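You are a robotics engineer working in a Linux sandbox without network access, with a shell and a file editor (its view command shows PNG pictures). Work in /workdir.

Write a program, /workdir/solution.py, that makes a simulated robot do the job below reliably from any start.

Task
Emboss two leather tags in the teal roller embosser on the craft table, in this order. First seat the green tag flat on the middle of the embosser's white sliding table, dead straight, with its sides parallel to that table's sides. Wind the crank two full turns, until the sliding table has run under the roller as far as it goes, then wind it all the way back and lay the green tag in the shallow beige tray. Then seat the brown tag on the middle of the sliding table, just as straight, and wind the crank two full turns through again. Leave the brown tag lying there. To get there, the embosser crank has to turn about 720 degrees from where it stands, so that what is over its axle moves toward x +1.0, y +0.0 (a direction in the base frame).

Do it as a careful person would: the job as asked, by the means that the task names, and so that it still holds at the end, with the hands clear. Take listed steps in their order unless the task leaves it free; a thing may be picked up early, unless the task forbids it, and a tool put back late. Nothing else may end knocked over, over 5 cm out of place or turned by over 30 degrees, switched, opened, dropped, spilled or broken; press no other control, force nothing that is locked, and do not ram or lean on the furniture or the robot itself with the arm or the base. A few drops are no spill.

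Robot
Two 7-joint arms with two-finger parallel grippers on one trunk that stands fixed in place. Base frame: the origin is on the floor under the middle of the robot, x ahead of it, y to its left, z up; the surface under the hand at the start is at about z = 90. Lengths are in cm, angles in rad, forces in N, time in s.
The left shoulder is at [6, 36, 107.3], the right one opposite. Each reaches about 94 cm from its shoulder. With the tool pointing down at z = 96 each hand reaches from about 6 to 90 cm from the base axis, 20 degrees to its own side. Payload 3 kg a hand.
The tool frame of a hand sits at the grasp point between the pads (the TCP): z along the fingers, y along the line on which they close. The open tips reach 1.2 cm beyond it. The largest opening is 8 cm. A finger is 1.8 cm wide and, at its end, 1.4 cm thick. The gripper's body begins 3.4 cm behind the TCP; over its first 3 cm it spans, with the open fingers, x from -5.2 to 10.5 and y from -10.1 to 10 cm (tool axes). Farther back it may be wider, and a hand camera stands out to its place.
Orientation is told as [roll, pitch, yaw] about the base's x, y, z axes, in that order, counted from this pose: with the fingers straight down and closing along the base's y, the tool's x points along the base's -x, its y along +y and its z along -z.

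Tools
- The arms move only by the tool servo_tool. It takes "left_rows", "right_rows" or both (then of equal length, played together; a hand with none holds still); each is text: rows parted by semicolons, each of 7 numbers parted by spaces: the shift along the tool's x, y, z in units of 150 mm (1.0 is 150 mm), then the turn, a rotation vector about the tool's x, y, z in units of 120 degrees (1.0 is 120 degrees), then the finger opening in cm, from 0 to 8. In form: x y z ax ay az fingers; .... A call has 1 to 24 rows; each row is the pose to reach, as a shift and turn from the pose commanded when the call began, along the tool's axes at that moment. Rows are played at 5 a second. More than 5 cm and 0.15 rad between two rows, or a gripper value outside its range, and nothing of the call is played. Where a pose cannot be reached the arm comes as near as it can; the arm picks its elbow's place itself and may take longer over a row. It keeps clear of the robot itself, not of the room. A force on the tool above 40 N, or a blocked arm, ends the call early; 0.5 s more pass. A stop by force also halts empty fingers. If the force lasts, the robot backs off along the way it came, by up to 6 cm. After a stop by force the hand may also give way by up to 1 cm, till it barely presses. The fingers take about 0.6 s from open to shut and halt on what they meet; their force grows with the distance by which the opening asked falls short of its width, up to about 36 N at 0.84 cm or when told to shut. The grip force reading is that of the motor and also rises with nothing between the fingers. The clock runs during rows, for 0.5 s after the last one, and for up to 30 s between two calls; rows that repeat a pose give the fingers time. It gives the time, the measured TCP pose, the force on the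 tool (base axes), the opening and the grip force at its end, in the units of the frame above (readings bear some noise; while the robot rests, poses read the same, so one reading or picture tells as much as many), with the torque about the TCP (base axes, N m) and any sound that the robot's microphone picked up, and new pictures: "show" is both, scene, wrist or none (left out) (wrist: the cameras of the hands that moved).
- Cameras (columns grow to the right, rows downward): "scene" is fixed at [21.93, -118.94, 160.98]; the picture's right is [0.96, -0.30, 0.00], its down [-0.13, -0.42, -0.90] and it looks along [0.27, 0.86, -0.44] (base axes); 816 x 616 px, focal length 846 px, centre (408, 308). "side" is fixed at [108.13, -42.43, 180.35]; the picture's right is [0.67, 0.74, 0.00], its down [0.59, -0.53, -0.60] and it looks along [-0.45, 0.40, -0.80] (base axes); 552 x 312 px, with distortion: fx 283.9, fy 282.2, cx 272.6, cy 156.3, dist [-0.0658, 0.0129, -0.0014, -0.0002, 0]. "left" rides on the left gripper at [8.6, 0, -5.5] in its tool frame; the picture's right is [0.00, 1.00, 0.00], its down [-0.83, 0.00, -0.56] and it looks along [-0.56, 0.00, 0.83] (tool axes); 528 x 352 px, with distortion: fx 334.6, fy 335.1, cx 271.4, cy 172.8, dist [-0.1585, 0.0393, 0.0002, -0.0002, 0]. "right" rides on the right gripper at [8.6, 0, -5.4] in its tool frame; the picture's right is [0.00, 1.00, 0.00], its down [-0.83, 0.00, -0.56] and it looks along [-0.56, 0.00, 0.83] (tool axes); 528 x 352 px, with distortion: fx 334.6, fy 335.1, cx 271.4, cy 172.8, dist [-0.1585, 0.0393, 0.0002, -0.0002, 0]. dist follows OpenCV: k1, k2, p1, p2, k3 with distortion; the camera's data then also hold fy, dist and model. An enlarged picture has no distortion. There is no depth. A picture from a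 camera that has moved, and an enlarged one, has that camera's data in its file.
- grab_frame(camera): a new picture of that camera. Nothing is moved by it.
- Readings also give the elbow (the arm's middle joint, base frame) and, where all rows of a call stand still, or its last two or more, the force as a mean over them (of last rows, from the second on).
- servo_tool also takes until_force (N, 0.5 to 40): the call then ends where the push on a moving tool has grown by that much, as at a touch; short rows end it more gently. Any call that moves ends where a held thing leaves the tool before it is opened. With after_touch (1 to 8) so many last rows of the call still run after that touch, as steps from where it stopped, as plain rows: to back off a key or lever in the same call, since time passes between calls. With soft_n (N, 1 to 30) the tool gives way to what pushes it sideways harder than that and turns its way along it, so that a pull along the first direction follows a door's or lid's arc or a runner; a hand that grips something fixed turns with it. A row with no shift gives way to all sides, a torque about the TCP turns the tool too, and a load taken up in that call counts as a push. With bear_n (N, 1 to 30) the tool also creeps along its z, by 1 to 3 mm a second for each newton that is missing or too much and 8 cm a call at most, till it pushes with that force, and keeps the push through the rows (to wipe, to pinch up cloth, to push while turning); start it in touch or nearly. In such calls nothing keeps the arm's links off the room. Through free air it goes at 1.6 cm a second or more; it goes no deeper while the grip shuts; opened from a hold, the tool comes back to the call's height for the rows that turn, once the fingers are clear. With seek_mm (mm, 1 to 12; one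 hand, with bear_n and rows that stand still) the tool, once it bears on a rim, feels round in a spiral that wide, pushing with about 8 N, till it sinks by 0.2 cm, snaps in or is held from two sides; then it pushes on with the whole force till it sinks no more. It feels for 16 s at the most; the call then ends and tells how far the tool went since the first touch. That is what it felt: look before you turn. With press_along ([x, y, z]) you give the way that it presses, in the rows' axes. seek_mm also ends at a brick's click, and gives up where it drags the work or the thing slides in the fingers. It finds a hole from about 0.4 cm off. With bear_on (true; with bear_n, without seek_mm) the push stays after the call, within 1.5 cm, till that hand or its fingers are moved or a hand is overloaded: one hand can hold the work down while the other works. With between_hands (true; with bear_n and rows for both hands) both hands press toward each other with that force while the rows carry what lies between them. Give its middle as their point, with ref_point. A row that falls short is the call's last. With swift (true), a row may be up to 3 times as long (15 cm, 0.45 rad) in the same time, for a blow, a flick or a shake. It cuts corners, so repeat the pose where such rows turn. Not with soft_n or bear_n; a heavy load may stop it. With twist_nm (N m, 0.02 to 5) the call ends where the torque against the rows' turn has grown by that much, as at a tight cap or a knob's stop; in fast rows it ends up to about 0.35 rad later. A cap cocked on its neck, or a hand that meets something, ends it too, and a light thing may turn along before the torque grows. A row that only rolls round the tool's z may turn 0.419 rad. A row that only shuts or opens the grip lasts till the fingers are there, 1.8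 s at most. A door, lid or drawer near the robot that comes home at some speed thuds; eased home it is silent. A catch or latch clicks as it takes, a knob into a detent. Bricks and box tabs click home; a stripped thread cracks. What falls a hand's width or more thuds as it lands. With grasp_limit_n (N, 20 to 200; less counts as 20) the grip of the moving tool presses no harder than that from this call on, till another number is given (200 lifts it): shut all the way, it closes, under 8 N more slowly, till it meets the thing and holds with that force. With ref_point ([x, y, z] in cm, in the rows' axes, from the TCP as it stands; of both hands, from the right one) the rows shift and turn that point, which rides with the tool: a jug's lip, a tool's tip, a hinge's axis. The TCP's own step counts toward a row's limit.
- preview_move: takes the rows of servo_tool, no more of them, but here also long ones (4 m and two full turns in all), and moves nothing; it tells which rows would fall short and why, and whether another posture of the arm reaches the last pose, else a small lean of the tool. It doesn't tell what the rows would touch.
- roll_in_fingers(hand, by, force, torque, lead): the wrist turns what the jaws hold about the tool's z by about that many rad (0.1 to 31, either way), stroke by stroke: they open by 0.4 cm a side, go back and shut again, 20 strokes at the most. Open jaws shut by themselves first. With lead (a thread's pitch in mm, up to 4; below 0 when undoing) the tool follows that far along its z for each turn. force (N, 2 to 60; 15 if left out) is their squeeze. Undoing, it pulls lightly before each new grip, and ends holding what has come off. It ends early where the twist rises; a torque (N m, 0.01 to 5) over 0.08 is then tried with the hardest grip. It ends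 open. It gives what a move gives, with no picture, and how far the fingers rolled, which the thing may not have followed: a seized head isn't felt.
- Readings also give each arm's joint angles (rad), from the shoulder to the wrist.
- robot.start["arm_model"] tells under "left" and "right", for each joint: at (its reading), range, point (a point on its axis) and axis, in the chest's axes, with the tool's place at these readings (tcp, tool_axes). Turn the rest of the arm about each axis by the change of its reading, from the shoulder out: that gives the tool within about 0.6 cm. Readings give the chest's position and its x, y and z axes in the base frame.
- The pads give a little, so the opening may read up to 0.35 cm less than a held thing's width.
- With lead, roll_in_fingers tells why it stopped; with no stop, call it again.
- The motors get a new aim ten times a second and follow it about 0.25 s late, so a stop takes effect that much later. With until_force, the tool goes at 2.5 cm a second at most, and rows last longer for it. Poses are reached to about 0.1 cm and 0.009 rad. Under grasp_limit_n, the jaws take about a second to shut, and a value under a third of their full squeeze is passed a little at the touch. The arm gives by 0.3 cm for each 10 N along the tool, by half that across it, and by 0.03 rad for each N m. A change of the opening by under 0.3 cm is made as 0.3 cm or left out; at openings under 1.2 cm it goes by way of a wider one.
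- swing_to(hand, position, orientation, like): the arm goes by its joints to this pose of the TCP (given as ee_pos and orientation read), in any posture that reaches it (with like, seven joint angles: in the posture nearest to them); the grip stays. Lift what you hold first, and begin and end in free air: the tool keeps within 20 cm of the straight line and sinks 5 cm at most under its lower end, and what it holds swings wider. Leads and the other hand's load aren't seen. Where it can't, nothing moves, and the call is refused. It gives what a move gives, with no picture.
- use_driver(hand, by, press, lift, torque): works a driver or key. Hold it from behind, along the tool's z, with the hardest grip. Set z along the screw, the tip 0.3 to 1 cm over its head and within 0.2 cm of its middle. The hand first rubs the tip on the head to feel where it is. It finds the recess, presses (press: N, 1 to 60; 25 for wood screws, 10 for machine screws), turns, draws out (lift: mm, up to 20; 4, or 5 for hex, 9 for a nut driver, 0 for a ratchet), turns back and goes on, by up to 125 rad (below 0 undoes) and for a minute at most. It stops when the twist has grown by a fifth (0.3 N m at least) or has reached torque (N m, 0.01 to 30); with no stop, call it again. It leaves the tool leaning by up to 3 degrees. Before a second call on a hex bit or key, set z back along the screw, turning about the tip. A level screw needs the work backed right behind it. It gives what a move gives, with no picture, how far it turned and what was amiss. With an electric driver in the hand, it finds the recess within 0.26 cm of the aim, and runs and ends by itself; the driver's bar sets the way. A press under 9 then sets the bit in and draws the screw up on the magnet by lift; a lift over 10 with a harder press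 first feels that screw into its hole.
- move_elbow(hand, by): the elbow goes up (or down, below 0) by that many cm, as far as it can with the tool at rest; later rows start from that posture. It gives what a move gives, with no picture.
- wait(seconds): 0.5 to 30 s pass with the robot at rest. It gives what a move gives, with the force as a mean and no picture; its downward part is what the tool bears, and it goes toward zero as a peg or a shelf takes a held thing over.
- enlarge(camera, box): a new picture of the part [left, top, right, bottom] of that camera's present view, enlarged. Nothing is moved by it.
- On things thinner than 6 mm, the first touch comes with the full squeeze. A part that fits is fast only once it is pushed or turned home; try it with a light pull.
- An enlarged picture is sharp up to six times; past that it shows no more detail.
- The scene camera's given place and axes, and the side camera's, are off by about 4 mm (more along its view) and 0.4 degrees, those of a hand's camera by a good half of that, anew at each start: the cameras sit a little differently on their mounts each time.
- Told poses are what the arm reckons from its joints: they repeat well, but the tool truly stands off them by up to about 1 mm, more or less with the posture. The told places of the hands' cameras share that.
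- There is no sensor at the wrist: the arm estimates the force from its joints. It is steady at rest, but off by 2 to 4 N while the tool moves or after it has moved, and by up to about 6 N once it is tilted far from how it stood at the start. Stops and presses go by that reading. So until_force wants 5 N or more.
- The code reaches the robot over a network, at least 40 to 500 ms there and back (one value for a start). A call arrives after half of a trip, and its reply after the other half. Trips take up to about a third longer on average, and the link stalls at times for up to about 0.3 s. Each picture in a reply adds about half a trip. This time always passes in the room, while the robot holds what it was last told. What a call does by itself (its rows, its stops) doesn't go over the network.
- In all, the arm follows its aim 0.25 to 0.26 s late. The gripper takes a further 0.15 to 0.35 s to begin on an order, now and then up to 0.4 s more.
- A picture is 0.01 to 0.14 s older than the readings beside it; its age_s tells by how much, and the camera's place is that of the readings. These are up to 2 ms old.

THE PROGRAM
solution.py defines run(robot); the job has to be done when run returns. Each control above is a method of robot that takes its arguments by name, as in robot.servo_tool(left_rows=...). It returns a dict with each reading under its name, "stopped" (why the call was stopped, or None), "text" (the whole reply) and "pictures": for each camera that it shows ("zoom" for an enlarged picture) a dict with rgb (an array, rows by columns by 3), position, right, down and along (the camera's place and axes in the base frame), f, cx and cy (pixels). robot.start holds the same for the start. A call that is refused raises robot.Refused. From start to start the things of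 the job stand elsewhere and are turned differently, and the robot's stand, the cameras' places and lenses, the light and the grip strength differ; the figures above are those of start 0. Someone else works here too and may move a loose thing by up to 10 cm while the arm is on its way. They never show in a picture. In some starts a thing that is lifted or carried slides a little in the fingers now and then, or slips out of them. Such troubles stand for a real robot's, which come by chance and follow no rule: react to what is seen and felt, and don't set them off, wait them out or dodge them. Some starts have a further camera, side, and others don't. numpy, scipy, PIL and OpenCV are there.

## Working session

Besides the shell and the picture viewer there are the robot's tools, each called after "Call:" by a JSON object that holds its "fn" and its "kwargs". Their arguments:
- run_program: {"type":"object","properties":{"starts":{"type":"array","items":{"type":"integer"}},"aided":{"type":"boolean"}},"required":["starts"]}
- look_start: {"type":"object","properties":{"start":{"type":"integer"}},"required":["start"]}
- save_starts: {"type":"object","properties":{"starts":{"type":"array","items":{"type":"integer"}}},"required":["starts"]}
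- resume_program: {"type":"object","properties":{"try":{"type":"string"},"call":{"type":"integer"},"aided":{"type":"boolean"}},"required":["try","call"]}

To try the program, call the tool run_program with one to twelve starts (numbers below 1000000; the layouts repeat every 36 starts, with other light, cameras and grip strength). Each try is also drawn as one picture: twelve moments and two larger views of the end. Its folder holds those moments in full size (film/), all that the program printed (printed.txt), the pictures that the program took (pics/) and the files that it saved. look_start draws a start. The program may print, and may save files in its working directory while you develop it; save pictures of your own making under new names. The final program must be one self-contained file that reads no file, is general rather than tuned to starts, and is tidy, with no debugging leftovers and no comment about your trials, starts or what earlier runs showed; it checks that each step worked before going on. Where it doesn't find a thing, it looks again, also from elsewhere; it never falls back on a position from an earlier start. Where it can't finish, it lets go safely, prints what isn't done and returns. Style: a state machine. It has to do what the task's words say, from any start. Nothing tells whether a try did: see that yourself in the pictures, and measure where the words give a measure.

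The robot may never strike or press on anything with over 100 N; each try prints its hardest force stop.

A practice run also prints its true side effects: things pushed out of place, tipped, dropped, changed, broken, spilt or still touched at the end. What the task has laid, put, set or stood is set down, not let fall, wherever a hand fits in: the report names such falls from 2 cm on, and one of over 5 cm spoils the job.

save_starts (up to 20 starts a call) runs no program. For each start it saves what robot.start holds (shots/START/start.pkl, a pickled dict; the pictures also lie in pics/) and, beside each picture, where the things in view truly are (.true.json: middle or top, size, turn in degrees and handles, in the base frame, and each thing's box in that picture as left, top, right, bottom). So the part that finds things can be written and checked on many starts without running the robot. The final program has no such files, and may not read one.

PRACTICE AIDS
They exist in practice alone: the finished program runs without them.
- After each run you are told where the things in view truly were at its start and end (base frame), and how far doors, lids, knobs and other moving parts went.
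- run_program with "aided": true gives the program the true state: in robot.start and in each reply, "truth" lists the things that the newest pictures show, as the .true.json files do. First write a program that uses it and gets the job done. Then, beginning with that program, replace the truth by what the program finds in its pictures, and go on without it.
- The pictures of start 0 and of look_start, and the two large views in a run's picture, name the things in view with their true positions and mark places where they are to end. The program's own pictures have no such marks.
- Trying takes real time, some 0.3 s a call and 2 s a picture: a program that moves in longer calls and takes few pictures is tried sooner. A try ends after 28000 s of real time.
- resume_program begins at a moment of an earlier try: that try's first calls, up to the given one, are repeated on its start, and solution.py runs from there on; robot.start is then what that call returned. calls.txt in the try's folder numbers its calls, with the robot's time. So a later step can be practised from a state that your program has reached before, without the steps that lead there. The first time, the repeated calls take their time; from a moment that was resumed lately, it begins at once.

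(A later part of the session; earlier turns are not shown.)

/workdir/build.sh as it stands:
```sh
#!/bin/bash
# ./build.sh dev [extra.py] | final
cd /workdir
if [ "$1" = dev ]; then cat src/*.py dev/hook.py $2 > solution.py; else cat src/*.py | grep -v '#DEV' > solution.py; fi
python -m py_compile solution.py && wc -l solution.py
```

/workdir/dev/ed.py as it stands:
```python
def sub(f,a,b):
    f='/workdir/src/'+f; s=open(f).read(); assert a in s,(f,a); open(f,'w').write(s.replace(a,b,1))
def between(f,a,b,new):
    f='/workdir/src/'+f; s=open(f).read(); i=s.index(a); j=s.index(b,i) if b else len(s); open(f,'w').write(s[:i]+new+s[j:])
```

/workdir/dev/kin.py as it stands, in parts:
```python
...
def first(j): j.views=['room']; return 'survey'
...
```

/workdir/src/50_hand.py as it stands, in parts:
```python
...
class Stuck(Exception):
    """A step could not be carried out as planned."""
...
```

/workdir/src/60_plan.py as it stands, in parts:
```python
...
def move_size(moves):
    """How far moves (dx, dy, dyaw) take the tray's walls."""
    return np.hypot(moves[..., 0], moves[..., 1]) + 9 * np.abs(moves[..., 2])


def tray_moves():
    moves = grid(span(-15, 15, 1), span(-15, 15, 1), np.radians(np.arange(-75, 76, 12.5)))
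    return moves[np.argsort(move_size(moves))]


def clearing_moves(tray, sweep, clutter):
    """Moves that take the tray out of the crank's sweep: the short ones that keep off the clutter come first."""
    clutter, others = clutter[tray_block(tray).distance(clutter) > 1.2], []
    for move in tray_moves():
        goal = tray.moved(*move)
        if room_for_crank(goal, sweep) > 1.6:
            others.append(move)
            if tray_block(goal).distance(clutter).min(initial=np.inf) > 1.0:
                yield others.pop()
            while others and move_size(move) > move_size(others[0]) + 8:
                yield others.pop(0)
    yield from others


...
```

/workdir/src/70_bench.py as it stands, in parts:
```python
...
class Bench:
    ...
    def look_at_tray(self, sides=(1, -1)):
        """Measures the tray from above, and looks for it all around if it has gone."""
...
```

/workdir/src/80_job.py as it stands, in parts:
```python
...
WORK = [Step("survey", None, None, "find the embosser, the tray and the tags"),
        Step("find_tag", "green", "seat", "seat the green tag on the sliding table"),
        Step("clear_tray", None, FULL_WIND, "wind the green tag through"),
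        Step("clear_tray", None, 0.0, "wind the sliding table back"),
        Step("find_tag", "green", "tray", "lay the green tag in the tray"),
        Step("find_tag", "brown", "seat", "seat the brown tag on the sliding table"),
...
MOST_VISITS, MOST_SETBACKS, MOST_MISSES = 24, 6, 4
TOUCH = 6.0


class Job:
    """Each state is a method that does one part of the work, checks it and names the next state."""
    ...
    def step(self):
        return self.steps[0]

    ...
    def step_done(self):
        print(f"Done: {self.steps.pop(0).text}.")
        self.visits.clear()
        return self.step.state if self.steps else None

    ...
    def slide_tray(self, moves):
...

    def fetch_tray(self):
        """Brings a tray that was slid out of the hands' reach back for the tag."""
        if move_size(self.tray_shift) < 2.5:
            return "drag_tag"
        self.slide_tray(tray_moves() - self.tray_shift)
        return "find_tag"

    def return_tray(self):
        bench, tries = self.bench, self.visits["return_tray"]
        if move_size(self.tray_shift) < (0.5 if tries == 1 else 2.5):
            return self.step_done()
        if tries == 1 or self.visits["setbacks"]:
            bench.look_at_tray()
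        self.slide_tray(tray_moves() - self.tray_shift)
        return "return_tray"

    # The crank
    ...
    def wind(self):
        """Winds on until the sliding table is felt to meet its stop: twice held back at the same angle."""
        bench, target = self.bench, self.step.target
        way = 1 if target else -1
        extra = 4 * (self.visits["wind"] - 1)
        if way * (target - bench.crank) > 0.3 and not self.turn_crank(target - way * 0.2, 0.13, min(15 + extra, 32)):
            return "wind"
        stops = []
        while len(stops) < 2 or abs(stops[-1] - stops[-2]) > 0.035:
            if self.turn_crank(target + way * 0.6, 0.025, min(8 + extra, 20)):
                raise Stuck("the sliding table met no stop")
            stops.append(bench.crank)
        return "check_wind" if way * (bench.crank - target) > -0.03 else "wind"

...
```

```bash
cd /workdir && cat src/35_find2.py src/37_fit.py src/40_arm.py
```

```text
def match_tray(views, boxes, centre, radius, step, yaws):
    """Where the tray's rim agrees best with the edges between beige and beige, and how well."""
    places = plan_grid(centre, radius, step, TRAY[2])
    slopes, cover, floor = [], 0, 0
    for view in views:
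        pixels, shown = view.project(places)[0], view.visible(places, boxes)
        beige = sample(is_beige(view), pixels)
        light = cv2.GaussianBlur(np.log(sample(view.light, pixels) + 10), (0, 0), 0.7)
        use = cv2.erode((shown & (beige > 0.4)).astype(np.float32), np.ones((5, 5)))
        slopes.append(np.dstack(np.gradient(light, step)[::-1]) * use[..., None])
        cover = cover + shown
        floor = floor + shown * (1 - beige + ramp(np.linalg.norm(slopes[-1], axis=2), 0.05, 0.2))
    share = 1 / np.sqrt(np.maximum(cover, 1))
    x, y = TRAY[:2] / 2 - TRAY_SHEET / 2

    def mean_over(values, patch, yaw):
        return cv2.filter2D((values * share).astype(np.float32), -1, patch_kernel([patch], yaw, step),
                            borderType=cv2.BORDER_CONSTANT)

    def score_at(yaw):
        parts = [(np.abs(slope @ heading(yaw)[:2]), np.abs(slope @ heading(yaw + np.pi / 2)[:2])) for slope in slopes]
        ends = sum(ramp(one - two, 0.02, 0.2) for one, two in parts)
        sides = sum(ramp(two - one, 0.02, 0.2) for one, two in parts)
        rims = np.array([mean_over(ends, (s * x - 0.25, s * x + 0.25, 1 - y, y - 1), yaw) for s in (1, -1)]
                        + [mean_over(sides, (1 - x, x - 1, s * y - 0.25, s * y + 0.25), yaw) for s in (1, -1)])
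        return np.mean(np.sqrt(np.maximum(rims, 0)), 0) ** 2 - 0.5 * mean_over(floor, (4 - x, x - 4, 4 - y, y - 4), yaw)

    return best_place(score_at, places, yaws)


def find_tray(views, boxes, centre, radius):
    frame, _ = match_tray(views, boxes, centre, radius, 0.4, np.radians(np.arange(0, 180, 3)))
    frame, score = match_tray(views, boxes, frame.origin, 19, 0.2, frame.yaw + np.radians(np.arange(-4, 4.1, 1)))
    return frame, score


def find_clutter(view, centre, boxes):
    """Points of the table round a centre where the view shows something other than bare wood."""
    places = plan_grid(centre, 36, 0.5, 0.5)
    shown = cv2.erode(view.visible(places, boxes).astype(np.uint8), np.ones((5, 5))) > 0
    warm, cool = (sample(channel, view.project(places)[0])[shown] for channel in (view.warm, view.cool))
    return places[shown][np.hypot(warm - np.median(warm), cool - np.median(cool)) > 0.13]


def silhouette(box, eye, bright, step):
    """The long edges that bound a block as seen from the eye; bright is 1 where its surroundings are brighter."""
    eye, limits, segments = box.frame.local(eye), np.array([box.low, box.high]), []
    for along, across in ((0, 1), (1, 0)):
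        for side, level in itertools.product((0, 1), repeat=2):
            outward = np.zeros(3)
            outward[[across, 2]] = 2 * side - 1, 2 * level - 1
            ends = np.zeros((2, 3))
            ends[:, along] = limits[:, along] + [0.5, -0.5]
            ends[:, across], ends[:, 2] = limits[side, across], limits[level, 2]
            facing = (eye - ends[0]) * outward > 0
            if facing[across] != facing[2]:
                segments.append((*(ends - level * BEVEL * outward), bright * outward))
    return outline(segments, step)


def fit_plate(view, rough, boxes=()):
    """The embosser's frame from the edges of its white table, which has to stand at its rear stop."""
    plate = Box(rough, (PLATE_REAR, -4), (-PLATE_SIDE, PLATE_SIDE), (BED, PLATE))
    edges = silhouette(plate, view.eye, -1, 0.2)
    edges = Outline(*(column[edges.points[:, 0] < -4.2] for column in edges))
    if rough.local(view.eye)[0] > PLATE_REAR:
        edges.points[edges.points[:, 0] < PLATE_REAR + 0.1, 2] += 0.3
    fit = fit_edges(view, 300 * np.minimum(view.warm, 0.05), edges, lambda change: rough.moved(*change), 3,
                    (14, 8, 4, 3, 3), [*embosser_bridge(rough), *boxes])
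    return rough.moved(*fit.change), fit


def fit_press(view, rough):
    """The press's frame from the edges of its red base."""
    base, *above = press_blocks(rough)
    fit = fit_edges(view, 150 * np.clip(view.warm, 0.25, 0.7), silhouette(base, view.eye, -1, 0.4),
                    lambda change: rough.moved(*change), 2, (20, 10, 5, 3), above)
    return rough.moved(*fit.change), fit


def fit_tag(view, rough, unknowns, reaches, boxes=()):
    """A tag's frame from its outline: lying flat (3 unknowns), at any height (4) or in any attitude (6)."""
    frame = rough
    for stage in (reaches, (2, 2)):
        start = frame
        fit = fit_edges(view, view.light, silhouette(tag_block(start), view.eye, 1, 0.15),
                        lambda change: start.moved(*change), unknowns, stage, boxes)
        frame = start.moved(*fit.change)
    return frame, fit


def fit_lying_tag(view, rough, boxes):
    """A tag's frame, flat at the rough frame's level or resting on something else; None if neither fits."""
    frame, fit = fit_tag(view, rough, 3, (10, 5, 3), boxes)
    print("   tag", rough.origin[2], np.round(fit[1:], 2), end="")  #DEV
    least = max(fit.support + 0.1, 0.7)
    leaning = [rough.moved(dyaw=turn, dz=1.5, droll=roll) for turn, roll in grid((0, np.pi / 2), (0, 0.7, -0.7))]
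    for start in [frame, *leaning] if fit.support < 0.9 else ():
        free, other = fit_tag(view, start, 6, (20, 15, 10, 5, 3))
        if other.support > least and other.count > 70 and -0.7 < tag_block(free).corners()[:, 2].min() - TABLE < 6:
            frame, fit, least = free, other, other.support + 0.02
            print(" free", np.round(fit[1:], 2), frame.origin.round(1), np.degrees([frame.roll, frame.pitch]).round(), end="")  #DEV
    if frame.tilt < LEAN and abs(frame.origin[2] - rough.origin[2]) < 0.7:
        frame = Frame([*frame.origin[:2], rough.origin[2]], frame.yaw)
    return frame if fit.support > 0.7 and fit.count > 70 else None


def fit_held_tag(view, expected):
    """The frame of a tag in the fingers, which may have slid or swung in them; or None.
    Its far end shows against the roller's pattern and is left out."""
    far_end = Box(expected, (3, 9), (-5, 5), (-1, 1))
    for unknowns, least in ((4, 0.7), (6, 0.6)):
        frame, fit = fit_tag(view, expected, unknowns, (30, 15, 8, 4), [far_end])
        print("   in hand", np.round(fit[1:], 2), expected.local(frame.origin).round(2), np.degrees([frame.roll, frame.pitch, frame.yaw - expected.yaw]).round(2), end="")  #DEV
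        if fit.support > least:
            return frame
    return None


def match_tag(view, colour, level, boxes, centre, radius, step):
    x, y = TAG[:2] / 2
    looks = [(TAG_COLOURS[colour], level + TAG[2], 1.0, [(0.2 - x, x - 0.2, 0.2 - y, y - 0.2)]),
             (TAG_COLOURS[colour], level + TAG[2], -1.0,
              [patch for s in (1, -1) for patch in ((*sorted([s * (x + 0.4), s * (x + 1.6)]), -y - 1, y + 1),
                                                    (-x, x, *sorted([s * (y + 0.4), s * (y + 1.6)])))])]
    frame, score = match_looks([view], looks, centre, radius, step, np.radians(np.arange(0, 180, 5)), boxes)
    return frame.moved(dz=level), score


def plate_travel(view, embosser):
    """How far the white table has run, from where it covers the teal bed."""
    places = grid(span(-19, 16.5, 0.25), (-6.5, -5.5, -4.5), [PLATE])
    points = embosser.world(places)
    shown = view.visible(points, embosser_bridge(embosser))
    bare = sample(is_teal(view), view.project(points)[0][None])[0]
    travels = span(0, TRAVEL, 0.1)[:, None]
    covered = (places[:, 0] > PLATE_REAR + travels) & (places[:, 0] < PLATE_FRONT + travels)
    errors = np.sum(np.abs(1 - covered - bare) * shown, 1)
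    return float(travels[errors < errors.min() + 1].mean())


# ---------------------------------------------------------------- the arm's reach and its room

SIDES = {"left": 1, "right": -1}
SHOULDER = np.array([6.0, 36.0, 107.3])
UPPER_ARM, FOREARM, FOREARM_SLANT = 32.66, 39.28, 0.212
NECK, WRIST_OFFSET = 20.7, 8.8
LONGEST, SHORTEST, APART = 70.3, 22.5, 24.0
TWIST = (-3.5, 1.98)

# A hand's way through the air: its poses from corner to corner, and the room that it has at each.
Way = namedtuple("Way", "cost fault corners poses free")


def dot(a, b):
    return np.sum(a * b, -1, keepdims=True)


def shoulder_of(side):
    return SHOULDER * [1, side, 1]


def azimuth(side, places):
    offset = np.asarray(places)[..., :2] - shoulder_of(side)[:2]
    return np.arctan2(offset[..., 1], offset[..., 0])


def within_twist(side, poses):
    """The same poses with the yaw that the last joint can reach without passing its stop."""
    poses = np.array(poses, float)
    middle = azimuth(side, poses) + side * np.mean(TWIST)
    poses[..., 5] = middle + wrap(poses[..., 5] - middle)
    return poses


def arm_shape(side, poses):
    """Wrist, forearm direction and elbow of the arm with its elbow up, and the reach to spare in cm."""
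    axes, shoulder = hand_axes(poses), shoulder_of(side)
    up = axes[..., 2]
    neck = poses[..., :3] + NECK * up
    forearm = unit((neck - shoulder) * [1, 1, 0])
    for _ in range(3):
        out = unit(forearm - dot(forearm, up) * up)
        wrist = neck - WRIST_OFFSET * out
        length = np.linalg.norm(wrist - shoulder, axis=-1, keepdims=True)
        chord = (wrist - shoulder) / length
        over = unit(UP - chord[..., 2:] * chord)
        bend = np.arccos(np.clip((FOREARM ** 2 + length ** 2 - UPPER_ARM ** 2) / (2 * FOREARM * length), -1, 1))
        forearm = np.cos(bend + FOREARM_SLANT) * chord - np.sin(bend + FOREARM_SLANT) * over
    elbow = wrist - FOREARM * (np.cos(bend) * chord - np.sin(bend) * over)
    twist = np.arctan2(dot(np.cross(out, axes[..., 0]), up), dot(out, axes[..., 0]))[..., 0]
    nominal = poses[..., 5] - azimuth(side, poses)
    twist = side * (nominal + wrap(twist - nominal))
    flex = np.arccos(np.clip(-dot(forearm, up)[..., 0], -1, 1))
    apart = np.linalg.norm((wrist - shoulder_of(-side))[..., :2], axis=-1)
    spare = np.min([LONGEST - length[..., 0], length[..., 0] - SHORTEST, apart - APART, 20 * (flex - 0.3),
                    20 * (twist - TWIST[0]), 20 * (TWIST[1] - twist)], 0)
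    return wrist, forearm, elbow, spare


def spare_reach(side, poses):
    return arm_shape(side, np.asarray(poses, float))[3]


def within_reach(point):
    """Whether a point of the table is near enough for the fingertips of either hand."""
    return min(np.linalg.norm((point - shoulder_of(side))[:2]) for side in (1, -1)) < 95


def packed(radius, *ranges):
    """Balls (x, y, z, radius) that fill a block."""
    return grid(*(span(low + radius, high - radius, 1.4 * radius) if high - low > 2 * radius else [(low + high) / 2]
                  for low, high in ranges), [radius])


HAND_BODY = np.vstack([packed(1.2, (-10.5, 5.2), (-10.1, 10.1), (3.4, 5.8)),
                       packed(2.6, (-10.5, 5.2), (-10.1, 10.1), (5.4, 10.6)),
                       [[0, -6, 13.2, 3.0], [0, 6, 13.2, 3.0]],
                       [[0, 0, 12.5, 4.6], [0, 0, 16.5, 4.6], [0, 0, NECK, 5.0]]])


def hand_balls(gap):
    fingers = [[0, side * (gap / 2 + out), z, radius] for side in (1, -1)
               for out, z, radius in ((0.7, -0.35, 0.85), (0.9, 0.7, 0.95), (1.7, 2.0, 1.15))]
    return np.vstack([fingers, HAND_BODY])


def arm_balls(side, poses, balls):
    """Centres of the hand's balls and the arm's at each pose, and their radii."""
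    wrist, forearm, elbow, _ = arm_shape(side, poses)
    inward = side * unit(np.cross(wrist - shoulder_of(side), UP))
    links = [(wrist, 5.2), (wrist + 4 * inward, 5.2), (wrist + 8 * inward, 4.8), (elbow, 8.0)]
    links += [(wrist - back * forearm + aside * inward, 5.6) for back, aside in ((8, 7), (16, 4), (24, 0), (32, 0))]
    centres = np.einsum("nij,bj->nbi", hand_axes(poses), balls[:, :3]) + poses[:, None, :3]
    return (np.concatenate([centres, np.stack([centre for centre, _ in links], 1)], 1),
            np.r_[balls[:, 3], [radius for _, radius in links]])


def room(side, poses, balls, boxes):
    """The least distance of the hand and arm from the blocks, at each pose."""
    centres, radii = arm_balls(side, np.atleast_2d(poses), balls)
    return np.min([(box.distance(centres) - radii).min(1) for box in boxes], 0)


def parking_poses(side):
    """Poses in which an arm waits high over the table, the handiest first."""
    return [np.r_[(shoulder_of(side) + radius * heading(side * outward))[:2], TABLE + 38, 0, 0, side * outward]
            for outward, radius in grid((0.3, 0.6, 0.0, 0.9), (40, 33))]


def parked_block(side, pose):
    """The room that a parked arm takes, from its elbow to its hand."""
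    reach = np.linalg.norm((pose[:3] - shoulder_of(side))[:2])
    return Box(hand_frame(pose), (-reach - 15, 6), (-11, 11), (-TIP, 35))


def stretch(start, end):
    """The size of a move: its length, or its turn counted at 25 cm a radian."""
    move = np.asarray(end) - start
    return np.maximum(np.linalg.norm(move[..., :3], axis=-1), 25 * np.linalg.norm(move[..., 3:], axis=-1))


def line(start, end, step):
    """The poses after start up to end, at most step apart."""
    return start + span(0, 1, step / max(stretch(start, end), 1e-6))[1:, None] * (end - start)


def pulled_in(side, pose, height, by):
    via = pose - by * np.r_[heading(azimuth(side, pose)), 0, 0, 0]
    via[2] = max(pose[2], height)
    return via


def route(side, start, goal, balls, boxes, comfort, laden=False):
    """Rows that take a hand to the goal clear of the blocks, and low if it is laden; or None."""
    ends = np.array([start, goal])
    lowest, straight = ends[:, 2].min(), np.linspace(start[:2], goal[:2], 30)
    least_room = min(0.6, room(side, ends, balls, boxes).min() - 0.1)
    least_reach = min(0.0, spare_reach(side, ends).min()) - 0.3

    def tried(corners):
        legs = (line(a, b, 1.5) for a, b in zip(corners, corners[1:]) if stretch(a, b) > 1e-3)
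        poses = np.vstack([start, *legs, goal])
        free = room(side, poses, balls, boxes)
        fault = np.sum(np.maximum(least_room - free, 0) + np.maximum(least_reach - spare_reach(side, poses), 0))
        steps = np.linalg.norm(np.diff(poses, axis=0, prepend=[start]) * [1, 1, 1, 12, 12, 12], axis=1)
        astray = np.linalg.norm(poses[:, None, :2] - straight, axis=2).min(1)
        toll = 1 + 3 * np.maximum(comfort - free, 0) ** 2 + laden * (0.25 * (poses[:, 2] - lowest) + (astray / 14) ** 2)
        return Way(steps @ toll + 100 * fault + 50 * (fault > 0), fault, corners, poses, free)

    best = tried(np.linspace(start, goal, 6))
    for height in lowest + np.array([2.5, 5, 8, 12, 17, 23, 30, 40]):
        for first, second in ((0, 0), (0, 10), (10, 0), (10, 10), (22, 22)):
            over = np.linspace(pulled_in(side, start, height, first), pulled_in(side, goal, height, second), 4)
            corners = np.vstack([start, over, goal])
            if np.linalg.norm(np.diff(corners[:, :3], axis=0), axis=1).sum() < best.cost:
                best = min(best, tried(corners), key=lambda way: way.cost)
    dice = np.random.default_rng(0)
    for attempt in range(1500):
        if not best.fault and attempt >= 400 * laden:
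            break
        corners, (first, last) = best.corners.copy(), sorted(dice.integers(1, 5, 2))
        corners[first:last + 1] += dice.choice([1, 3, 7]) * dice.normal(size=6) * [1, 1, 1, 0, 0.012, 0.03]
        corners[:, 2] = np.maximum(corners[:, 2], lowest)
        best = min(best, tried(corners), key=lambda way: way.cost)
    return None if best.fault else paced(best.poses, best.free)


def paced(poses, free):
    """Rows along a path that start and stop gently, and slow down at its corners and near things."""
    steps = np.diff(poses, axis=0)
    along = np.r_[0, np.cumsum(np.maximum(stretch(0, steps), 1e-6))]
    pace = np.clip(0.6 * free, 0.6, 3.0)
    pace[1:-1][dot(unit(steps[:-1]), unit(steps[1:]))[:, 0] < 0.8] = 0.6
    pace[[0, -1]] = 0.6
    marks = [0.0]
    while marks[-1] < along[-1]:
        marks.append(min(marks[-1] + np.sqrt(pace ** 2 + 1.2 * np.abs(along - marks[-1])).min(), along[-1]))
    return np.stack([np.interp(marks[1:], along, column) for column in poses.T], 1)
```

```bash
cd /workdir && cat src/70_bench.py
```

```text
# ---------------------------------------------------------------- the bench: what is known, looking and travelling

class Bench:
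    """What the robot knows about the things on the table, and the moves that every step needs."""

    def __init__(self, robot):
        self.robot = robot
        self.hands = {side: Hand(robot, name) for name, side in SIDES.items()}
        self.parked = {}
        self.embosser = self.press = self.tray = None
        self.tags = {}
        self.false_leads = []
        self.crank = 0.0
        self.table_points = []
        self.clutter = np.zeros((0, 3))

    # What stands where

    @property
    def seat(self):
        return Frame(self.embosser.world([SEAT, 0, PLATE]), self.embosser.yaw)

    def machines(self):
        blocks = press_blocks(self.press) if self.press else []
        if self.embosser:
            blocks += embosser_blocks(self.embosser, TRAVEL * self.crank / FULL_WIND)
        return blocks

    def blocks(self, but=()):
        """All that the arms have to keep clear of, leaving out the named things."""
        blocks = [Box(Frame((0, 0, TABLE), 0), (-200, 200), (-200, 200), (-5, 0)), *self.machines()]
        if self.embosser and "crank" not in but:
            blocks += crank_blocks(self.embosser, self.crank)
        if self.tray and "tray" not in but:
            blocks += tray_walls(self.tray)
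        return blocks + [tag_block(tag) for colour, tag in self.tags.items() if colour not in but]

    def stands_on_table(self, block):
        self.table_points.extend(block.corners()[:, :2])

    def on_table(self, point, margin=2.0):
        """Whether a point lies among the things that stand on the table, so that it is on the table too."""
        hull = cv2.convexHull(np.array(self.table_points, np.float32))
        return cv2.pointPolygonTest(hull, (float(point[0]), float(point[1])), True) > -margin

    def in_tray(self, point, margin=0.0):
        return self.tray is not None and np.all(np.abs(self.tray.local(point)[:2]) < TRAY[:2] / 2 - margin)

    def on_plate(self, point):
        return np.all(np.abs(self.seat.local(point)[:2]) < [6.0, PLATE_SIDE])

    def flat_under(self, frame):
        """The frame of a tag that lies flat on whatever is under the given one."""
        level = PLATE if self.on_plate(frame.origin) else TRAY_FLOOR * self.in_tray(frame.origin)
        return Frame([*frame.origin[:2], TABLE + level], frame.yaw)

    def move_tray(self, frame):
        """Notes that the tray has gone to another place, with what lies in it."""
        for colour, tag in self.tags.items():
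            if self.in_tray(tag.origin):
                self.tags[colour] = frame.outer(self.tray.inner(tag))
        self.tray = frame

    # Moving

    def travel(self, hand, goal, gap=None, but=(), comfort=3.0):
        """Takes a hand to a pose through free air, with the other hand out of the way."""
        if not (self.park(self.hands[-hand.side], goal) and self.go(hand, goal, gap, but, comfort)):
            raise Stuck(f"no clear way for the {hand.name} hand")

    def go(self, hand, goal, gap=None, but=(), comfort=3.0):
        """Moves a hand to a pose round all that is known.  False if no way is found."""
        balls = np.vstack([hand.balls, hand_balls(hand.gap if gap is None else gap)[:6]])
        other = [parked_block(side, pose) for side, pose in self.parked.items() if side != hand.side]
        rows = route(hand.side, hand.pose, within_twist(hand.side, goal), balls, self.blocks(but) + other, comfort,
                     hand.laden)
        if rows is None:
            return False
        self.parked.pop(hand.side, None)
        if not hand.follow(rows, gap):
            raise Stuck(f"the {hand.name} hand was stopped on its way")
        return True

    def park(self, hand, others_goal=None):
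        """Parks a hand where it leaves room for the other one at its goal.  False if it cannot."""
        def crowding(pose):
            if others_goal is None:
                return 0.0
            block = parked_block(hand.side, pose)
            return max(8 - room(-hand.side, within_twist(-hand.side, others_goal), hand_balls(OPEN), [block])[0], 0)

        if hand.side in self.parked and crowding(self.parked[hand.side]) < 2:
            return True
        for pose in sorted(parking_poses(hand.side), key=crowding):
            if crowding(pose) < 6 and room(hand.side, pose, hand.balls, self.blocks())[0] > 5 and self.go(hand, pose):
                self.parked[hand.side] = pose
                return True
        return False

    # Looking

    def room_views(self):
        names = [name for name in self.robot.start["pictures"] if name not in SIDES]
        return [View(self.robot.grab_frame(camera=name)["pictures"][name]) for name in names]

    def hidden_share(self, eye, target):
        """How much of the ground round a target the machines would hide from the eye."""
        points = target + grid((-4, 0, 4), (-4, 0, 4), [TAG[2]])
        return np.mean(np.any([box.hides(eye, points) for box in self.machines()], 0))

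    def look_at(self, target, distance, yaws=None, sides=(1, -1)):
        """Brings a hand's camera to bear on a point; gives the hand and what it sees."""
        options = []
        for side in sides:
            hand = self.hands[side]
            facing = azimuth(side, target) + np.array([0, -0.6, 0.6]) if yaws is None else yaws
            looks = grid((distance, 0.8 * distance), (0.3, 0.15, 0, -0.2, -0.4), facing)
            poses = within_twist(side, look_poses(target, looks))
            cost = (pose_cost(side, poses, OPEN, self.blocks(), 0) + 10 * (1 - looks[:, 0] / distance)
                    + 4 * (0.3 - looks[:, 1]) + 0.03 * stretch(hand.pose, poses)
                    + 3 * np.maximum(4 - room(side, poses, hand_balls(OPEN), self.blocks()), 0)
                    + [20 * self.hidden_share(hand_frame(pose).world(LENS), target) for pose in poses])
            options += [(value, side, pose) for value, pose in zip(cost, poses) if np.isfinite(value)]
        for _, side, pose in sorted(options, key=lambda option: option[0])[:12]:
            hand = self.hands[side]
            if self.park(self.hands[-side], pose) and self.go(hand, pose, OPEN):
                return hand, hand.view()
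        raise Stuck("no pose to look from")

    def see_plate(self, view, boxes=()):
        rough, _ = match_looks([view], EMBOSSER_LOOKS, self.embosser.origin, 28, 0.35,
                               self.embosser.yaw + np.radians(np.arange(-12, 13, 1.5)))
        fits = [fit_plate(view, start, boxes) for start in (self.embosser, rough)]
        frame, fit = min(fits, key=lambda pair: pair[1].scatter)
        print("   plate", np.round(fit[1:], 2), end="")  #DEV
        if fit.support < 0.7 or fit.count < 120:
            return False
        self.embosser = frame
        return True

    def see_tray(self, views, centre, radius):
        frame, score = find_tray(views, self.machines(), centre, radius)
        print("   tray score %.2f" % score, end="")  #DEV
        if score < 0.3:
            return False
        if self.tray:
            frame = Frame(frame.origin, self.tray.yaw + wrap(frame.yaw - self.tray.yaw, np.pi))
        self.tray = frame
        return True

    def look_at_tray(self, sides=(1, -1)):
        """Measures the tray from above, and looks for it all around if it has gone."""
        for _ in range(2):
            aim = self.tray.origin
            _, view = self.look_at(aim, 44, sides=sides)
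            if self.see_tray([view], aim, 30) and np.linalg.norm(self.tray.origin - aim) < 6:
                self.note_clutter(view)
                return view
            self.see_tray([view, *self.room_views()], aim, 45)
        raise Stuck("the tray is not to be seen")

    def note_clutter(self, view):
        known = [*self.blocks(), tray_block(self.tray)]
        self.clutter = np.vstack([self.clutter, find_clutter(view, self.tray.origin, known)])

    def tag_matches(self, views, colour, centre, radius, step, but=()):
        """Where a tag's colour shows in each view, on the table or on the white table; the best first."""
        matches = []
        for view, level in itertools.product(views, (0, PLATE)):
            hiding = [*higher_than(self.machines(), TABLE + level), *but]
            rough, score = match_tag(view, colour, level, hiding, centre, radius, step)
            if score > 0.35 and within_reach(rough.origin) and (self.on_plate(rough.origin) or not level):
                matches.append((score, self.flat_under(rough)))
        return sorted(matches, key=lambda match: -match[0])

    def spot_tag(self, views, colour, centre, radius, but=()):
        """Notes roughly where a tag shows in the views."""
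        for score, rough in self.tag_matches(views, colour, centre, radius, 0.5, but):
            if score > 0.48:
                self.tags[colour] = rough
                return True
        return False

    def see_tag(self, view, colour, centre, radius):
        """Measures a tag by its outline."""
        for _, rough in self.tag_matches([view], colour, centre, radius, 0.25):
            frame = fit_lying_tag(view, rough, higher_than(self.machines(), rough.origin[2]))
            if frame:
                self.tags[colour] = frame
                return True
        return False
```

```bash
cd /workdir && cat > /tmp/e.py <<'E'
exec(open('/workdir/dev/ed.py').read())
sub('80_job.py','''    def fetch_tray(self):
        """Brings a tray that was slid out of the hands' reach back for the tag."""
        if move_size(self.tray_shift) < 2.5:
            return "drag_tag"
        self.slide_tray(tray_moves() - self.tray_shift)
        return "find_tag"

    def return_tray(self):
        bench, tries = self.bench, self.visits["return_tray"]
        if move_size(self.tray_shift) < (0.5 if tries == 1 else 2.5):
            return self.step_done()
        if tries == 1 or self.visits["setbacks"]:
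            bench.look_at_tray()
        self.slide_tray(tray_moves() - self.tray_shift)
        return "return_tray"
''','''    def fetch_tray(self):
        """Brings a tray that was slid out of the hands' reach back for the tag."""
        if move_size(self.tray_shift) < TRAY_SLACK:
            return "drag_tag"
        self.slide_tray(homeward_moves(self.tray_shift))
        return "find_tag"

    def return_tray(self):
        bench, tries = self.bench, self.visits["return_tray"]
        if move_size(self.tray_shift) < (1.0 if tries == 1 else TRAY_SLACK):
            return self.step_done()
        if tries == 1 or self.visits["setbacks"]:
            bench.look_at_tray()
        self.slide_tray(homeward_moves(self.tray_shift))
        return "return_tray"
''')
sub('80_job.py','TOUCH = 6.0\n','TOUCH, TRAY_SLACK = 6.0, 3.0\n')
sub('60_plan.py','''def clearing_moves(''','''def homeward_moves(shift):
    """Moves that undo the tray's shift, or a good part of it; those that leave the least come first."""
    rests = tray_moves()
    return rests[move_size(rests) < move_size(shift) - 0.9] - shift


def clearing_moves(''')
sub('80_job.py','''min(15 + extra, 32)):
            return "wind"
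''','''min(15 + extra, 32)):
            if self.visits["wind"] % 4 == 1:
                raise Stuck("something holds the crank back")
            return "wind"
''')
E
python /tmp/e.py && cat dev/drop.py | head -60 && sed -n 1,200p dev/kin.py
```

```text
# ---- dev: drop the tag on purpose near edges to practise recovery
MOST_VISITS=40; MOST_SETBACKS=8
WORK[:]=[WORK[0],WORK[1],WORK[4],WORK[5]]
_rng=np.random.default_rng(int(_tm.time())); _oc=Job.carry_tag
def _carry(self):
    b,h=self.bench,self.hand
    if self.visits['drops']>=3: return _oc(self)
    self.visits['drops']+=1
    rows=route(h.side,h.pose,within_twist(h.side,raised(self.plan.end,self.hover_height())),h.balls,b.blocks([self.step.colour]),2.0,True)
    C=np.array([hand_frame(r).outer(h.held).origin for r in rows]); C[:,2]=92
    d=np.min([np.abs(x.distance(C*[1,1,0]+[0,0,z])) for x,z in [(Box(b.embosser,(-19.7,17),(-9.5,9.5),(-50,50)),90),(Box(b.tray,(-13,13),(-10,10),(-50,50)),90)]],0)
    w=np.exp(-(d/2.2)**2)+1e-4; k=_rng.choice(len(rows),p=w/w.sum())
    b.parked.pop(h.side,None); h.follow(rows[:k+1]); held=h.held; h.held=None; h.grip(8); h.held=held
    print('\n  DROP at',b.embosser.local(hand_frame(h.pose).outer(held).origin).round(1),end='')
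    return 'lost_tag'
Job.carry_tag=_carry
_ov2=Hand.view
def _v2(self,picture=None):
    v=_ov2(self,picture)
    if _ST['state'] in('find_tag','seek_tag') and _ST['truth']:
        print(' T',[(t['centre'],t.get('yaw'),t.get('tilt')) for t in _ST['truth'] if t['name']=='leather tag' and np.linalg.norm(np.array(t['centre'][:2])-self.pose[:2])<16],end='')
    return v
Hand.view=_v2
# kinematic fake run of the state machine (perception from truth): kin.py FROM TO STEP
exec(open('/workdir/dev/lib.py').read())
import io,contextlib,traceback
W={}
def free_spot(b,f,rng,colour,spread):
    for k in range(200):
        g=b.flat_under(f.moved(*rng.normal(size=2)*(spread+k*.05),rng.normal()*.4)); P=g.world(footprint(TAG,.2))
        others=[x for x in higher_than(b.blocks([*b.tags]),g.origin[2])]+[tag_block(t) for c,t in W['tags'].items() if c!=colour]
        if min(x.distance(P).min() for x in others)>0.05: return g
    return g
def play(self,poses,**lim):
    j,rng=W['job'],W['rng']; b=j.bench; r=dict(self.reading); n=self.name; W['rows']+=len(poses)+4; r['stopped']=None
    prev=np.vstack([self.pose,poses[:-1]]); 
    if np.linalg.norm((poses-prev)[:,:3],axis=1).max()>5 or np.abs(wrap((poses-prev)[:,3:])).max()>.15: raise FakeRobot.Refused('row too long')
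    P=within_twist(self.side,poses); W['spare']=min(W['spare'],spare_reach(self.side,P).min())
    o=b.hands[-self.side]; W['gap']=min(W['gap'],armgap(self.side,P,o.pose))
    end=P[-1]; gap=self.asked_gap
    if W['held'] is not None and gap<1:
        slip=np.nonzero(rng.random(len(P))<W['p'])[0]
        if len(slip) and W['drops']<5:
            W['drops']+=1; end=P[slip[0]]; r['stopped']='the held thing left the tool'
            W['tags'][j.carried]=free_spot(b,hand_frame(end).outer(W['held']),rng,j.carried,1.0); W['held']=None
        else: gap=6
    elif W['held'] is not None:
        W['tags'][j.carried]=b.flat_under(hand_frame(end).outer(W['held'])); W['held']=None
    elif gap==0 and W['state']=='pick_tag':
        W['held']=hand_frame(j.plan.end).inner(j.plan.goal); gap=6
    elif gap==0: gap=.3
    if 'bear_n' in lim: W['tags'][j.step.colour]=W['tags'][j.step.colour].moved(*(end-self.pose)[:2]); W['drags']+=1
    if W['state']=='pick_tag' and W['move'] and j.step.target=='seat' and rng.random()<.5 and W['held'] is None and self.pose[2]>100:
        W['move']=False; c=j.step.colour
        for k in range(50):
            g=free_spot(b,W['tags'][c].moved(*(rng.uniform(5,10)*heading(rng.uniform(0,7)))[:2]),rng,c,0)
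            if b.on_table(g.origin,6) and g.origin[2]==90 and within_reach(g.origin*[1.06,1,1]): W['tags'][c]=g; break
    r[n+'_ee_pos'],r[n+'_orientation'],r[n+'_finger_gap']=end[:3],end[3:],gap; self.reading=r
    if self.laden and (r['stopped'] or not self.spans_tag): raise Slipped('gone')
def body(side,P):
    c,r=arm_balls(side,P,hand_balls(8)[::3]); e=arm_shape(side,P)[2]; s=shoulder_of(side)
    return np.concatenate([c,np.stack([s+(e-s)*k for k in(0,.3,.6)],1)],1),np.r_[r,[8]*3]
def armgap(side,P,other):
    a,ra=body(side,P[::3]); c,rc=body(-side,other[None]); return (np.linalg.norm(a[:,:,None]-c[0],axis=3)-ra[:,None]-rc).min()
Hand.play=play; Hand.force=np.zeros(3); Hand.calibrate=lambda s,p:None
BLACK=np.zeros((352,528,3),np.uint8)
def hview(self,picture=None):
    f=hand_frame(self.pose); A=f.axes@TOOL_DOWN
    return View(dict(rgb=BLACK,position=f.world(LENS),right=A@[0,1,0],down=A@[-.83,0,-.56],along=A@[-.56,0,.83],f=335,cx=271,cy=173),finger_blocks(f,self.gap))
Hand.view=hview; Bench.room_views=lambda s:['room']; Bench.see_plate=lambda s,v:True; Bench.note_clutter=lambda s,v:None
def see_tray(b,views,c,r):
    if b.tray is None: b.tray=W['T']['tray']
    return True
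Bench.see_tray=see_tray
def shown(b,v,t): return 1 if v=='room' else v.visible(t.world(footprint(TAG,.4)),higher_than(b.machines(),t.origin[2])).mean()
def spot(b,views,colour,centre,radius,but=()):
    t=W['tags'][colour]
    if max(shown(b,v,t) for v in views)<.55 or np.abs((t.origin-centre)[:2]).max()>radius: return False
    b.tags[colour]=t.moved(*W['rng'].normal(size=3)*[.5,.5,.08]); return True
def see(b,v,colour,centre,radius):
    t=W['tags'][colour]
    if shown(b,v,t)<.45 or np.abs((t.origin-centre)[:2]).max()>radius: return False
    b.tags[colour]=t.moved(*W['rng'].normal(size=3)*[.04,.04,.002]); return True
Bench.spot_tag,Bench.see_tag=spot,see
_mt=Bench.move_tray
def mt(b,frame):
    for c,t in W['tags'].items():
        if b.in_tray(t.origin): W['tags'][c]=frame.outer(b.tray.inner(t))
    _mt(b,frame); W['slides']+=1
Bench.move_tray=mt
find_embosser=lambda v:W['T']['E'].moved(*W['rng'].normal(size=3)*[.08,.08,.002]); find_press=lambda v,e:W['T']['press']; fit_press=lambda v,f:(f,Fit(0,0,0,0)); fit_held_tag=lambda v,e:e
def first(j): j.views=['room']; return 'survey'
def wind(j): j.turn_crank(j.step.target,.13,15); return 'check_wind'
Job.first_look,Job.wind=first,wind; plate_travel=lambda v,e:TRAVEL*W['job'].step.target/FULL_WIND
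def wr(name):
    f=getattr(Job,name)
    def g(j): W['state']=name; W['job']=j; print('\n[%s]'%name,[np.round([*t.origin,np.degrees(t.yaw)],1).tolist() for t in W['tags'].values()] if name=='find_tag' else '',end=''); return f(j)
    setattr(Job,name,g)
for n in 'survey find_tag seek_tag pick_tag lost_tag carry_tag lay_tag check_seat check_tray drag_tag clear_tray fetch_tray return_tray take_crank wind check_wind recover withdraw'.split(): wr(n)
def one(seed):
    rng=np.random.default_rng(seed); s=seed%36; T=truth(s); d=start(s); d.pop('pictures')
    W.clear(); W.update(rng=rng,T=T,tags={c:T[c] for c in('green','brown')},held=None,p=[0,.012,.025][(seed//36)%3],drops=0,drags=0,slides=0,move=seed>=36,rows=0,spare=9,gap=99)
    T['tray']=T['tray'].moved(*rng.normal(size=3)*[.2,.2,.01])
    r=FakeRobot(); r.start=d; j=Job(r); out=io.StringIO(); t0=time.process_time()
    with contextlib.redirect_stdout(out):
        try: j.run()
        except Exception: print('\nSetback CRASH',traceback.format_exc()[-600:].replace('\n','|'))
    txt=out.getvalue(); bad=Counter(l[l.index('Setback'):] for l in txt.split('\n') if 'Setback' in l)
    dt=diff(j.bench.tray,T['tray'])
    print(seed,s,'FAIL' if 'Not done' in txt or 'CRASH' in txt else 'ok','drops',W['drops'],'drags',W['drags'],'slides',W['slides'],'rows',W['rows'],'spare %.1f gap %.1f tray %.1f %.0f cpu %.0f'%(W['spare'],W['gap'],np.hypot(*dt[:2]),dt[2],time.process_time()-t0),dict(bad) or '',flush=True)
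    return txt
if __name__=='__main__':
    if len(sys.argv)==2: print(one(int(sys.argv[1])))
    else:
        for seed in range(*map(int,sys.argv[1:4])): one(seed)
```

```bash
cd /workdir && cat > dev/stress_crank.py <<'E'

# ---- dev: wind without clearing the tray first, and let go of the crank half way
WORK[:]=[WORK[0],WORK[2],WORK[3]]
_rfc=room_for_crank; _ct=Job.clear_tray; _SKIP=[True]; _INJ=[True]
def _clear(self):
    global room_for_crank
    room_for_crank=(lambda t,s:9.0) if _SKIP[0] else _rfc; _SKIP[0]=False
    return _ct(self)
Job.clear_tray=_clear
_tc=Job.turn_crank
def _turn(self,end,step,force):
    if self.step.target==0.0 and _INJ[0]:
        _INJ[0]=False; _tc(self,np.radians(450),step,force); return False
    return _tc(self,end,step,force)
Job.turn_crank=_turn
E
./build.sh dev dev/stress_crank.py; export OMP_NUM_THREADS=1 OPENBLAS_NUM_THREADS=1; (nohup python dev/kin.py 36 108 1 > /tmp/kin_b.txt 2>&1 &)
```

```text
1747 solution.py
```

Call:
{"fn": "run_program", "kwargs": {"starts": [11,8,18], "aided": true}}

```text
start 11: the program ran to its end; ended at 244 s after 69 calls; force stops 0; side effects: none; picture: runs/020_start11/film.png
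truly, at the start (base frame, cm): leather tag middle [51.8, 34.4, 90.2], turned 120.0 degrees; embosser table top [53.5, 15.0, 95.0], turned -90.0 degrees; embosser crank middle [65.0, 0.3, 105.3], turned to 0.0 degrees (shut 0.0, open 720.0); finished work tray top [68.4, -8.7, 90.2], turned 179.0 degrees; leather tag middle [43.8, 49.1, 90.2], turned 91.0 degrees; embosser yoke middle [65.0, 15.0, 101.2], slid to -0.0 (shut 0.0, open 0.8); embosser roller middle [65.0, 15.0, 97.8], turned to 0.0 degrees (shut 0.0, open 360.0); finished work tray middle [68.4, -8.7, 92.0], turned 179.0 degrees; embosser table middle [58.3, 15.0, 94.5], slid to 0.0 (shut 0.0, open 16.0); badge press ram middle [59.0, -42.0, 105.1], slid to -0.0 (shut 0.0, open 5.0); badge press lever middle [59.2, -48.1, 127.0], turned to -0.0 degrees (shut 0.0, open 65.0)
truly, at the end (base frame, cm): leather tag middle [51.8, 34.4, 90.2], turned 120.0 degrees; embosser table top [53.5, 15.0, 95.0], turned -90.0 degrees; embosser crank middle [65.0, 0.3, 105.3], turned to 0.0 degrees (shut 0.0, open 720.0); finished work tray top [68.0, -8.7, 90.2], turned 180.0 degrees; leather tag middle [43.8, 49.1, 90.2], turned 91.0 degrees; badge press lever middle [59.2, -48.1, 127.0], turned to -0.0 degrees (shut 0.0, open 65.0); badge press ram middle [59.0, -42.0, 105.1], slid to -0.0 (shut 0.0, open 5.0); badge blank middle [45.0, -64.0, 90.6], turned -90.0 degrees; badge blank middle [54.0, -64.0, 90.6], turned -90.0 degrees
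truly, parts that move: embosser crank turns from 0 (shut) to 720 (open) degrees: 0 at the start, 0 to 720 on the way, 0 at the end; embosser yoke slides from 0 (shut) to 8 (open) mm: -0 at the start, -0 to -0 on the way, -0 at the end; embosser roller turns from 0 (shut) to 360 (open) degrees: 0 at the start, 0 to 0 on the way, 0 at the end; embosser table slides from 0 (shut) to 160 (open) mm: 0 at the start, 0 to 160 on the way, 0 at the end; badge press ram slides from 0 (shut) to 50 (open) mm: -0 at the start, -0 to -0 on the way, -0 at the end; badge press lever turns from 0 (shut) to 65 (open) degrees: -0 at the start, -0 to -0 on the way, -0 at the end; craft pen drawer slides from 0 (shut) to 368 (open) mm: 0 at the start, 0 to 0 on the way, 0 at the end
Setback in wind: something holds the crank back
Setback in wind: something holds the crank back
END calls 69 t 243.9 max elbow dev 7.6 cpu 24

start 8: the program ran to its end; ended at 192 s after 55 calls; force stops 0; side effects: ready tray was pushed out of place; picture: runs/020_start8/film.png
truly, at the start (base frame, cm): leather tag middle [61.6, -12.7, 90.2], turned 57.0 degrees; embosser table top [48.4, -34.3, 95.0], turned -135.0 degrees; embosser crank middle [46.1, -52.8, 105.3], turned to 0.0 degrees (shut 0.0, open 720.0); finished work tray top [30.8, -54.5, 90.2], turned -116.0 degrees; leather tag middle [62.9, 1.3, 90.2], turned -50.0 degrees; embosser yoke middle [56.6, -42.4, 101.2], slid to -0.0 (shut 0.0, open 0.8); finished work tray middle [30.8, -54.5, 92.0], turned -116.0 degrees; embosser roller middle [56.6, -42.4, 97.8], turned to 0.0 degrees (shut 0.0, open 360.0); embosser table middle [51.8, -37.7, 94.5], slid to 0.0 (shut 0.0, open 16.0); badge press ram middle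 [12.0, -78.5, 105.1], slid to -0.0 (shut 0.0, open 5.0)
truly, at the end (base frame, cm): leather tag middle [61.6, -12.7, 90.2], turned 57.0 degrees; embosser table top [48.4, -34.3, 95.0], turned -135.0 degrees; embosser crank middle [46.1, -52.8, 105.3], turned to 0.0 degrees (shut 0.0, open 720.0); finished work tray top [26.0, -51.6, 90.2], turned -109.0 degrees; leather tag middle [62.9, 1.3, 90.2], turned -50.0 degrees; embosser yoke middle [56.6, -42.4, 101.2], slid to -0.0 (shut 0.0, open 0.8); embosser roller middle [56.6, -42.4, 97.8], turned to 0.0 degrees (shut 0.0, open 360.0); embosser table middle [51.8, -37.7, 94.5], slid to 0.0 (shut 0.0, open 16.0); finished work tray middle [26.0, -51.6, 92.0], turned -109.0 degrees
truly, parts that move: embosser crank turns from 0 (shut) to 720 (open) degrees: 0 at the start, 0 to 720 on the way, 0 at the end; embosser yoke slides from 0 (shut) to 8 (open) mm: -0 at the start, -0 to -0 on the way, -0 at the end; embosser roller turns from 0 (shut) to 360 (open) degrees: 0 at the start, 0 to 0 on the way, 0 at the end; embosser table slides from 0 (shut) to 160 (open) mm: 0 at the start, 0 to 160 on the way, 0 at the end; badge press ram slides from 0 (shut) to 50 (open) mm: -0 at the start, -0 to -0 on the way, -0 at the end; badge press lever turns from 0 (shut) to 65 (open) degrees: -0 at the start, -0 to -0 on the way, -0 at the end; craft pen drawer slides from 0 (shut) to 368 (open) mm: 0 at the start, 0 to 0 on the way, 0 at the end
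Setback in wind: something holds the crank back
END calls 55 t 191.9 max elbow dev 10.5 cpu 22

start 18: the program ran to its end; ended at 237 s after 67 calls; force stops 0; side effects: none; picture: runs/020_start18/film.png
truly, at the start (base frame, cm): leather tag middle [59.7, 35.7, 90.2], turned 80.0 degrees; embosser table top [53.5, 10.0, 95.0], turned -90.0 degrees; embosser crank middle [65.0, -4.8, 105.3], turned to 0.0 degrees (shut 0.0, open 720.0); finished work tray top [76.5, -19.8, 90.2], turned 118.0 degrees; leather tag middle [49.4, 42.5, 90.2], turned -76.0 degrees; embosser yoke middle [65.0, 10.0, 101.2], slid to -0.0 (shut 0.0, open 0.8); embosser roller middle [65.0, 10.0, 97.8], turned to 0.0 degrees (shut 0.0, open 360.0); embosser table middle [58.3, 10.0, 94.5], slid to 0.0 (shut 0.0, open 16.0); badge press lever middle [59.2, -53.1, 127.0], turned to -0.0 degrees (shut 0.0, open 65.0); badge press ram middle [59.0, -47.0, 105.1], slid to -0.0 (shut 0.0, open 5.0); finished work tray middle [76.5, -19.8, 92.0], turned 118.0 degrees
truly, at the end (base frame, cm): leather tag middle [59.7, 35.7, 90.2], turned 80.0 degrees; embosser table top [53.5, 10.0, 95.0], turned -90.0 degrees; embosser crank middle [65.0, -4.8, 105.3], turned to 0.0 degrees (shut 0.0, open 720.0); finished work tray top [75.1, -18.6, 90.2], turned 132.0 degrees; leather tag middle [49.4, 42.5, 90.2], turned -76.0 degrees; badge press lever middle [59.2, -53.1, 127.0], turned to -0.0 degrees (shut 0.0, open 65.0); badge press ram middle [59.0, -47.0, 105.1], slid to -0.0 (shut 0.0, open 5.0); badge blank middle [45.0, -69.0, 90.6], turned -90.0 degrees; badge blank middle [54.0, -69.0, 90.6], turned -90.0 degrees
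truly, parts that move: embosser crank turns from 0 (shut) to 720 (open) degrees: 0 at the start, 0 to 720 on the way, 0 at the end; embosser yoke slides from 0 (shut) to 8 (open) mm: -0 at the start, -0 to -0 on the way, -0 at the end; embosser roller turns from 0 (shut) to 360 (open) degrees: 0 at the start, 0 to 0 on the way, 0 at the end; embosser table slides from 0 (shut) to 160 (open) mm: 0 at the start, 0 to 160 on the way, 0 at the end; badge press lever turns from 0 (shut) to 65 (open) degrees: -0 at the start, -0 to -0 on the way, -0 at the end; badge press ram slides from 0 (shut) to 50 (open) mm: -0 at the start, -0 to -0 on the way, -0 at the end; craft pen drawer slides from 0 (shut) to 368 (open) mm: 0 at the start, 0 to 0 on the way, 0 at the end
Setback in wind: something holds the crank back
Setback in wind: something holds the crank back
END calls 67 t 237.3 max elbow dev 3.6 cpu 24
```

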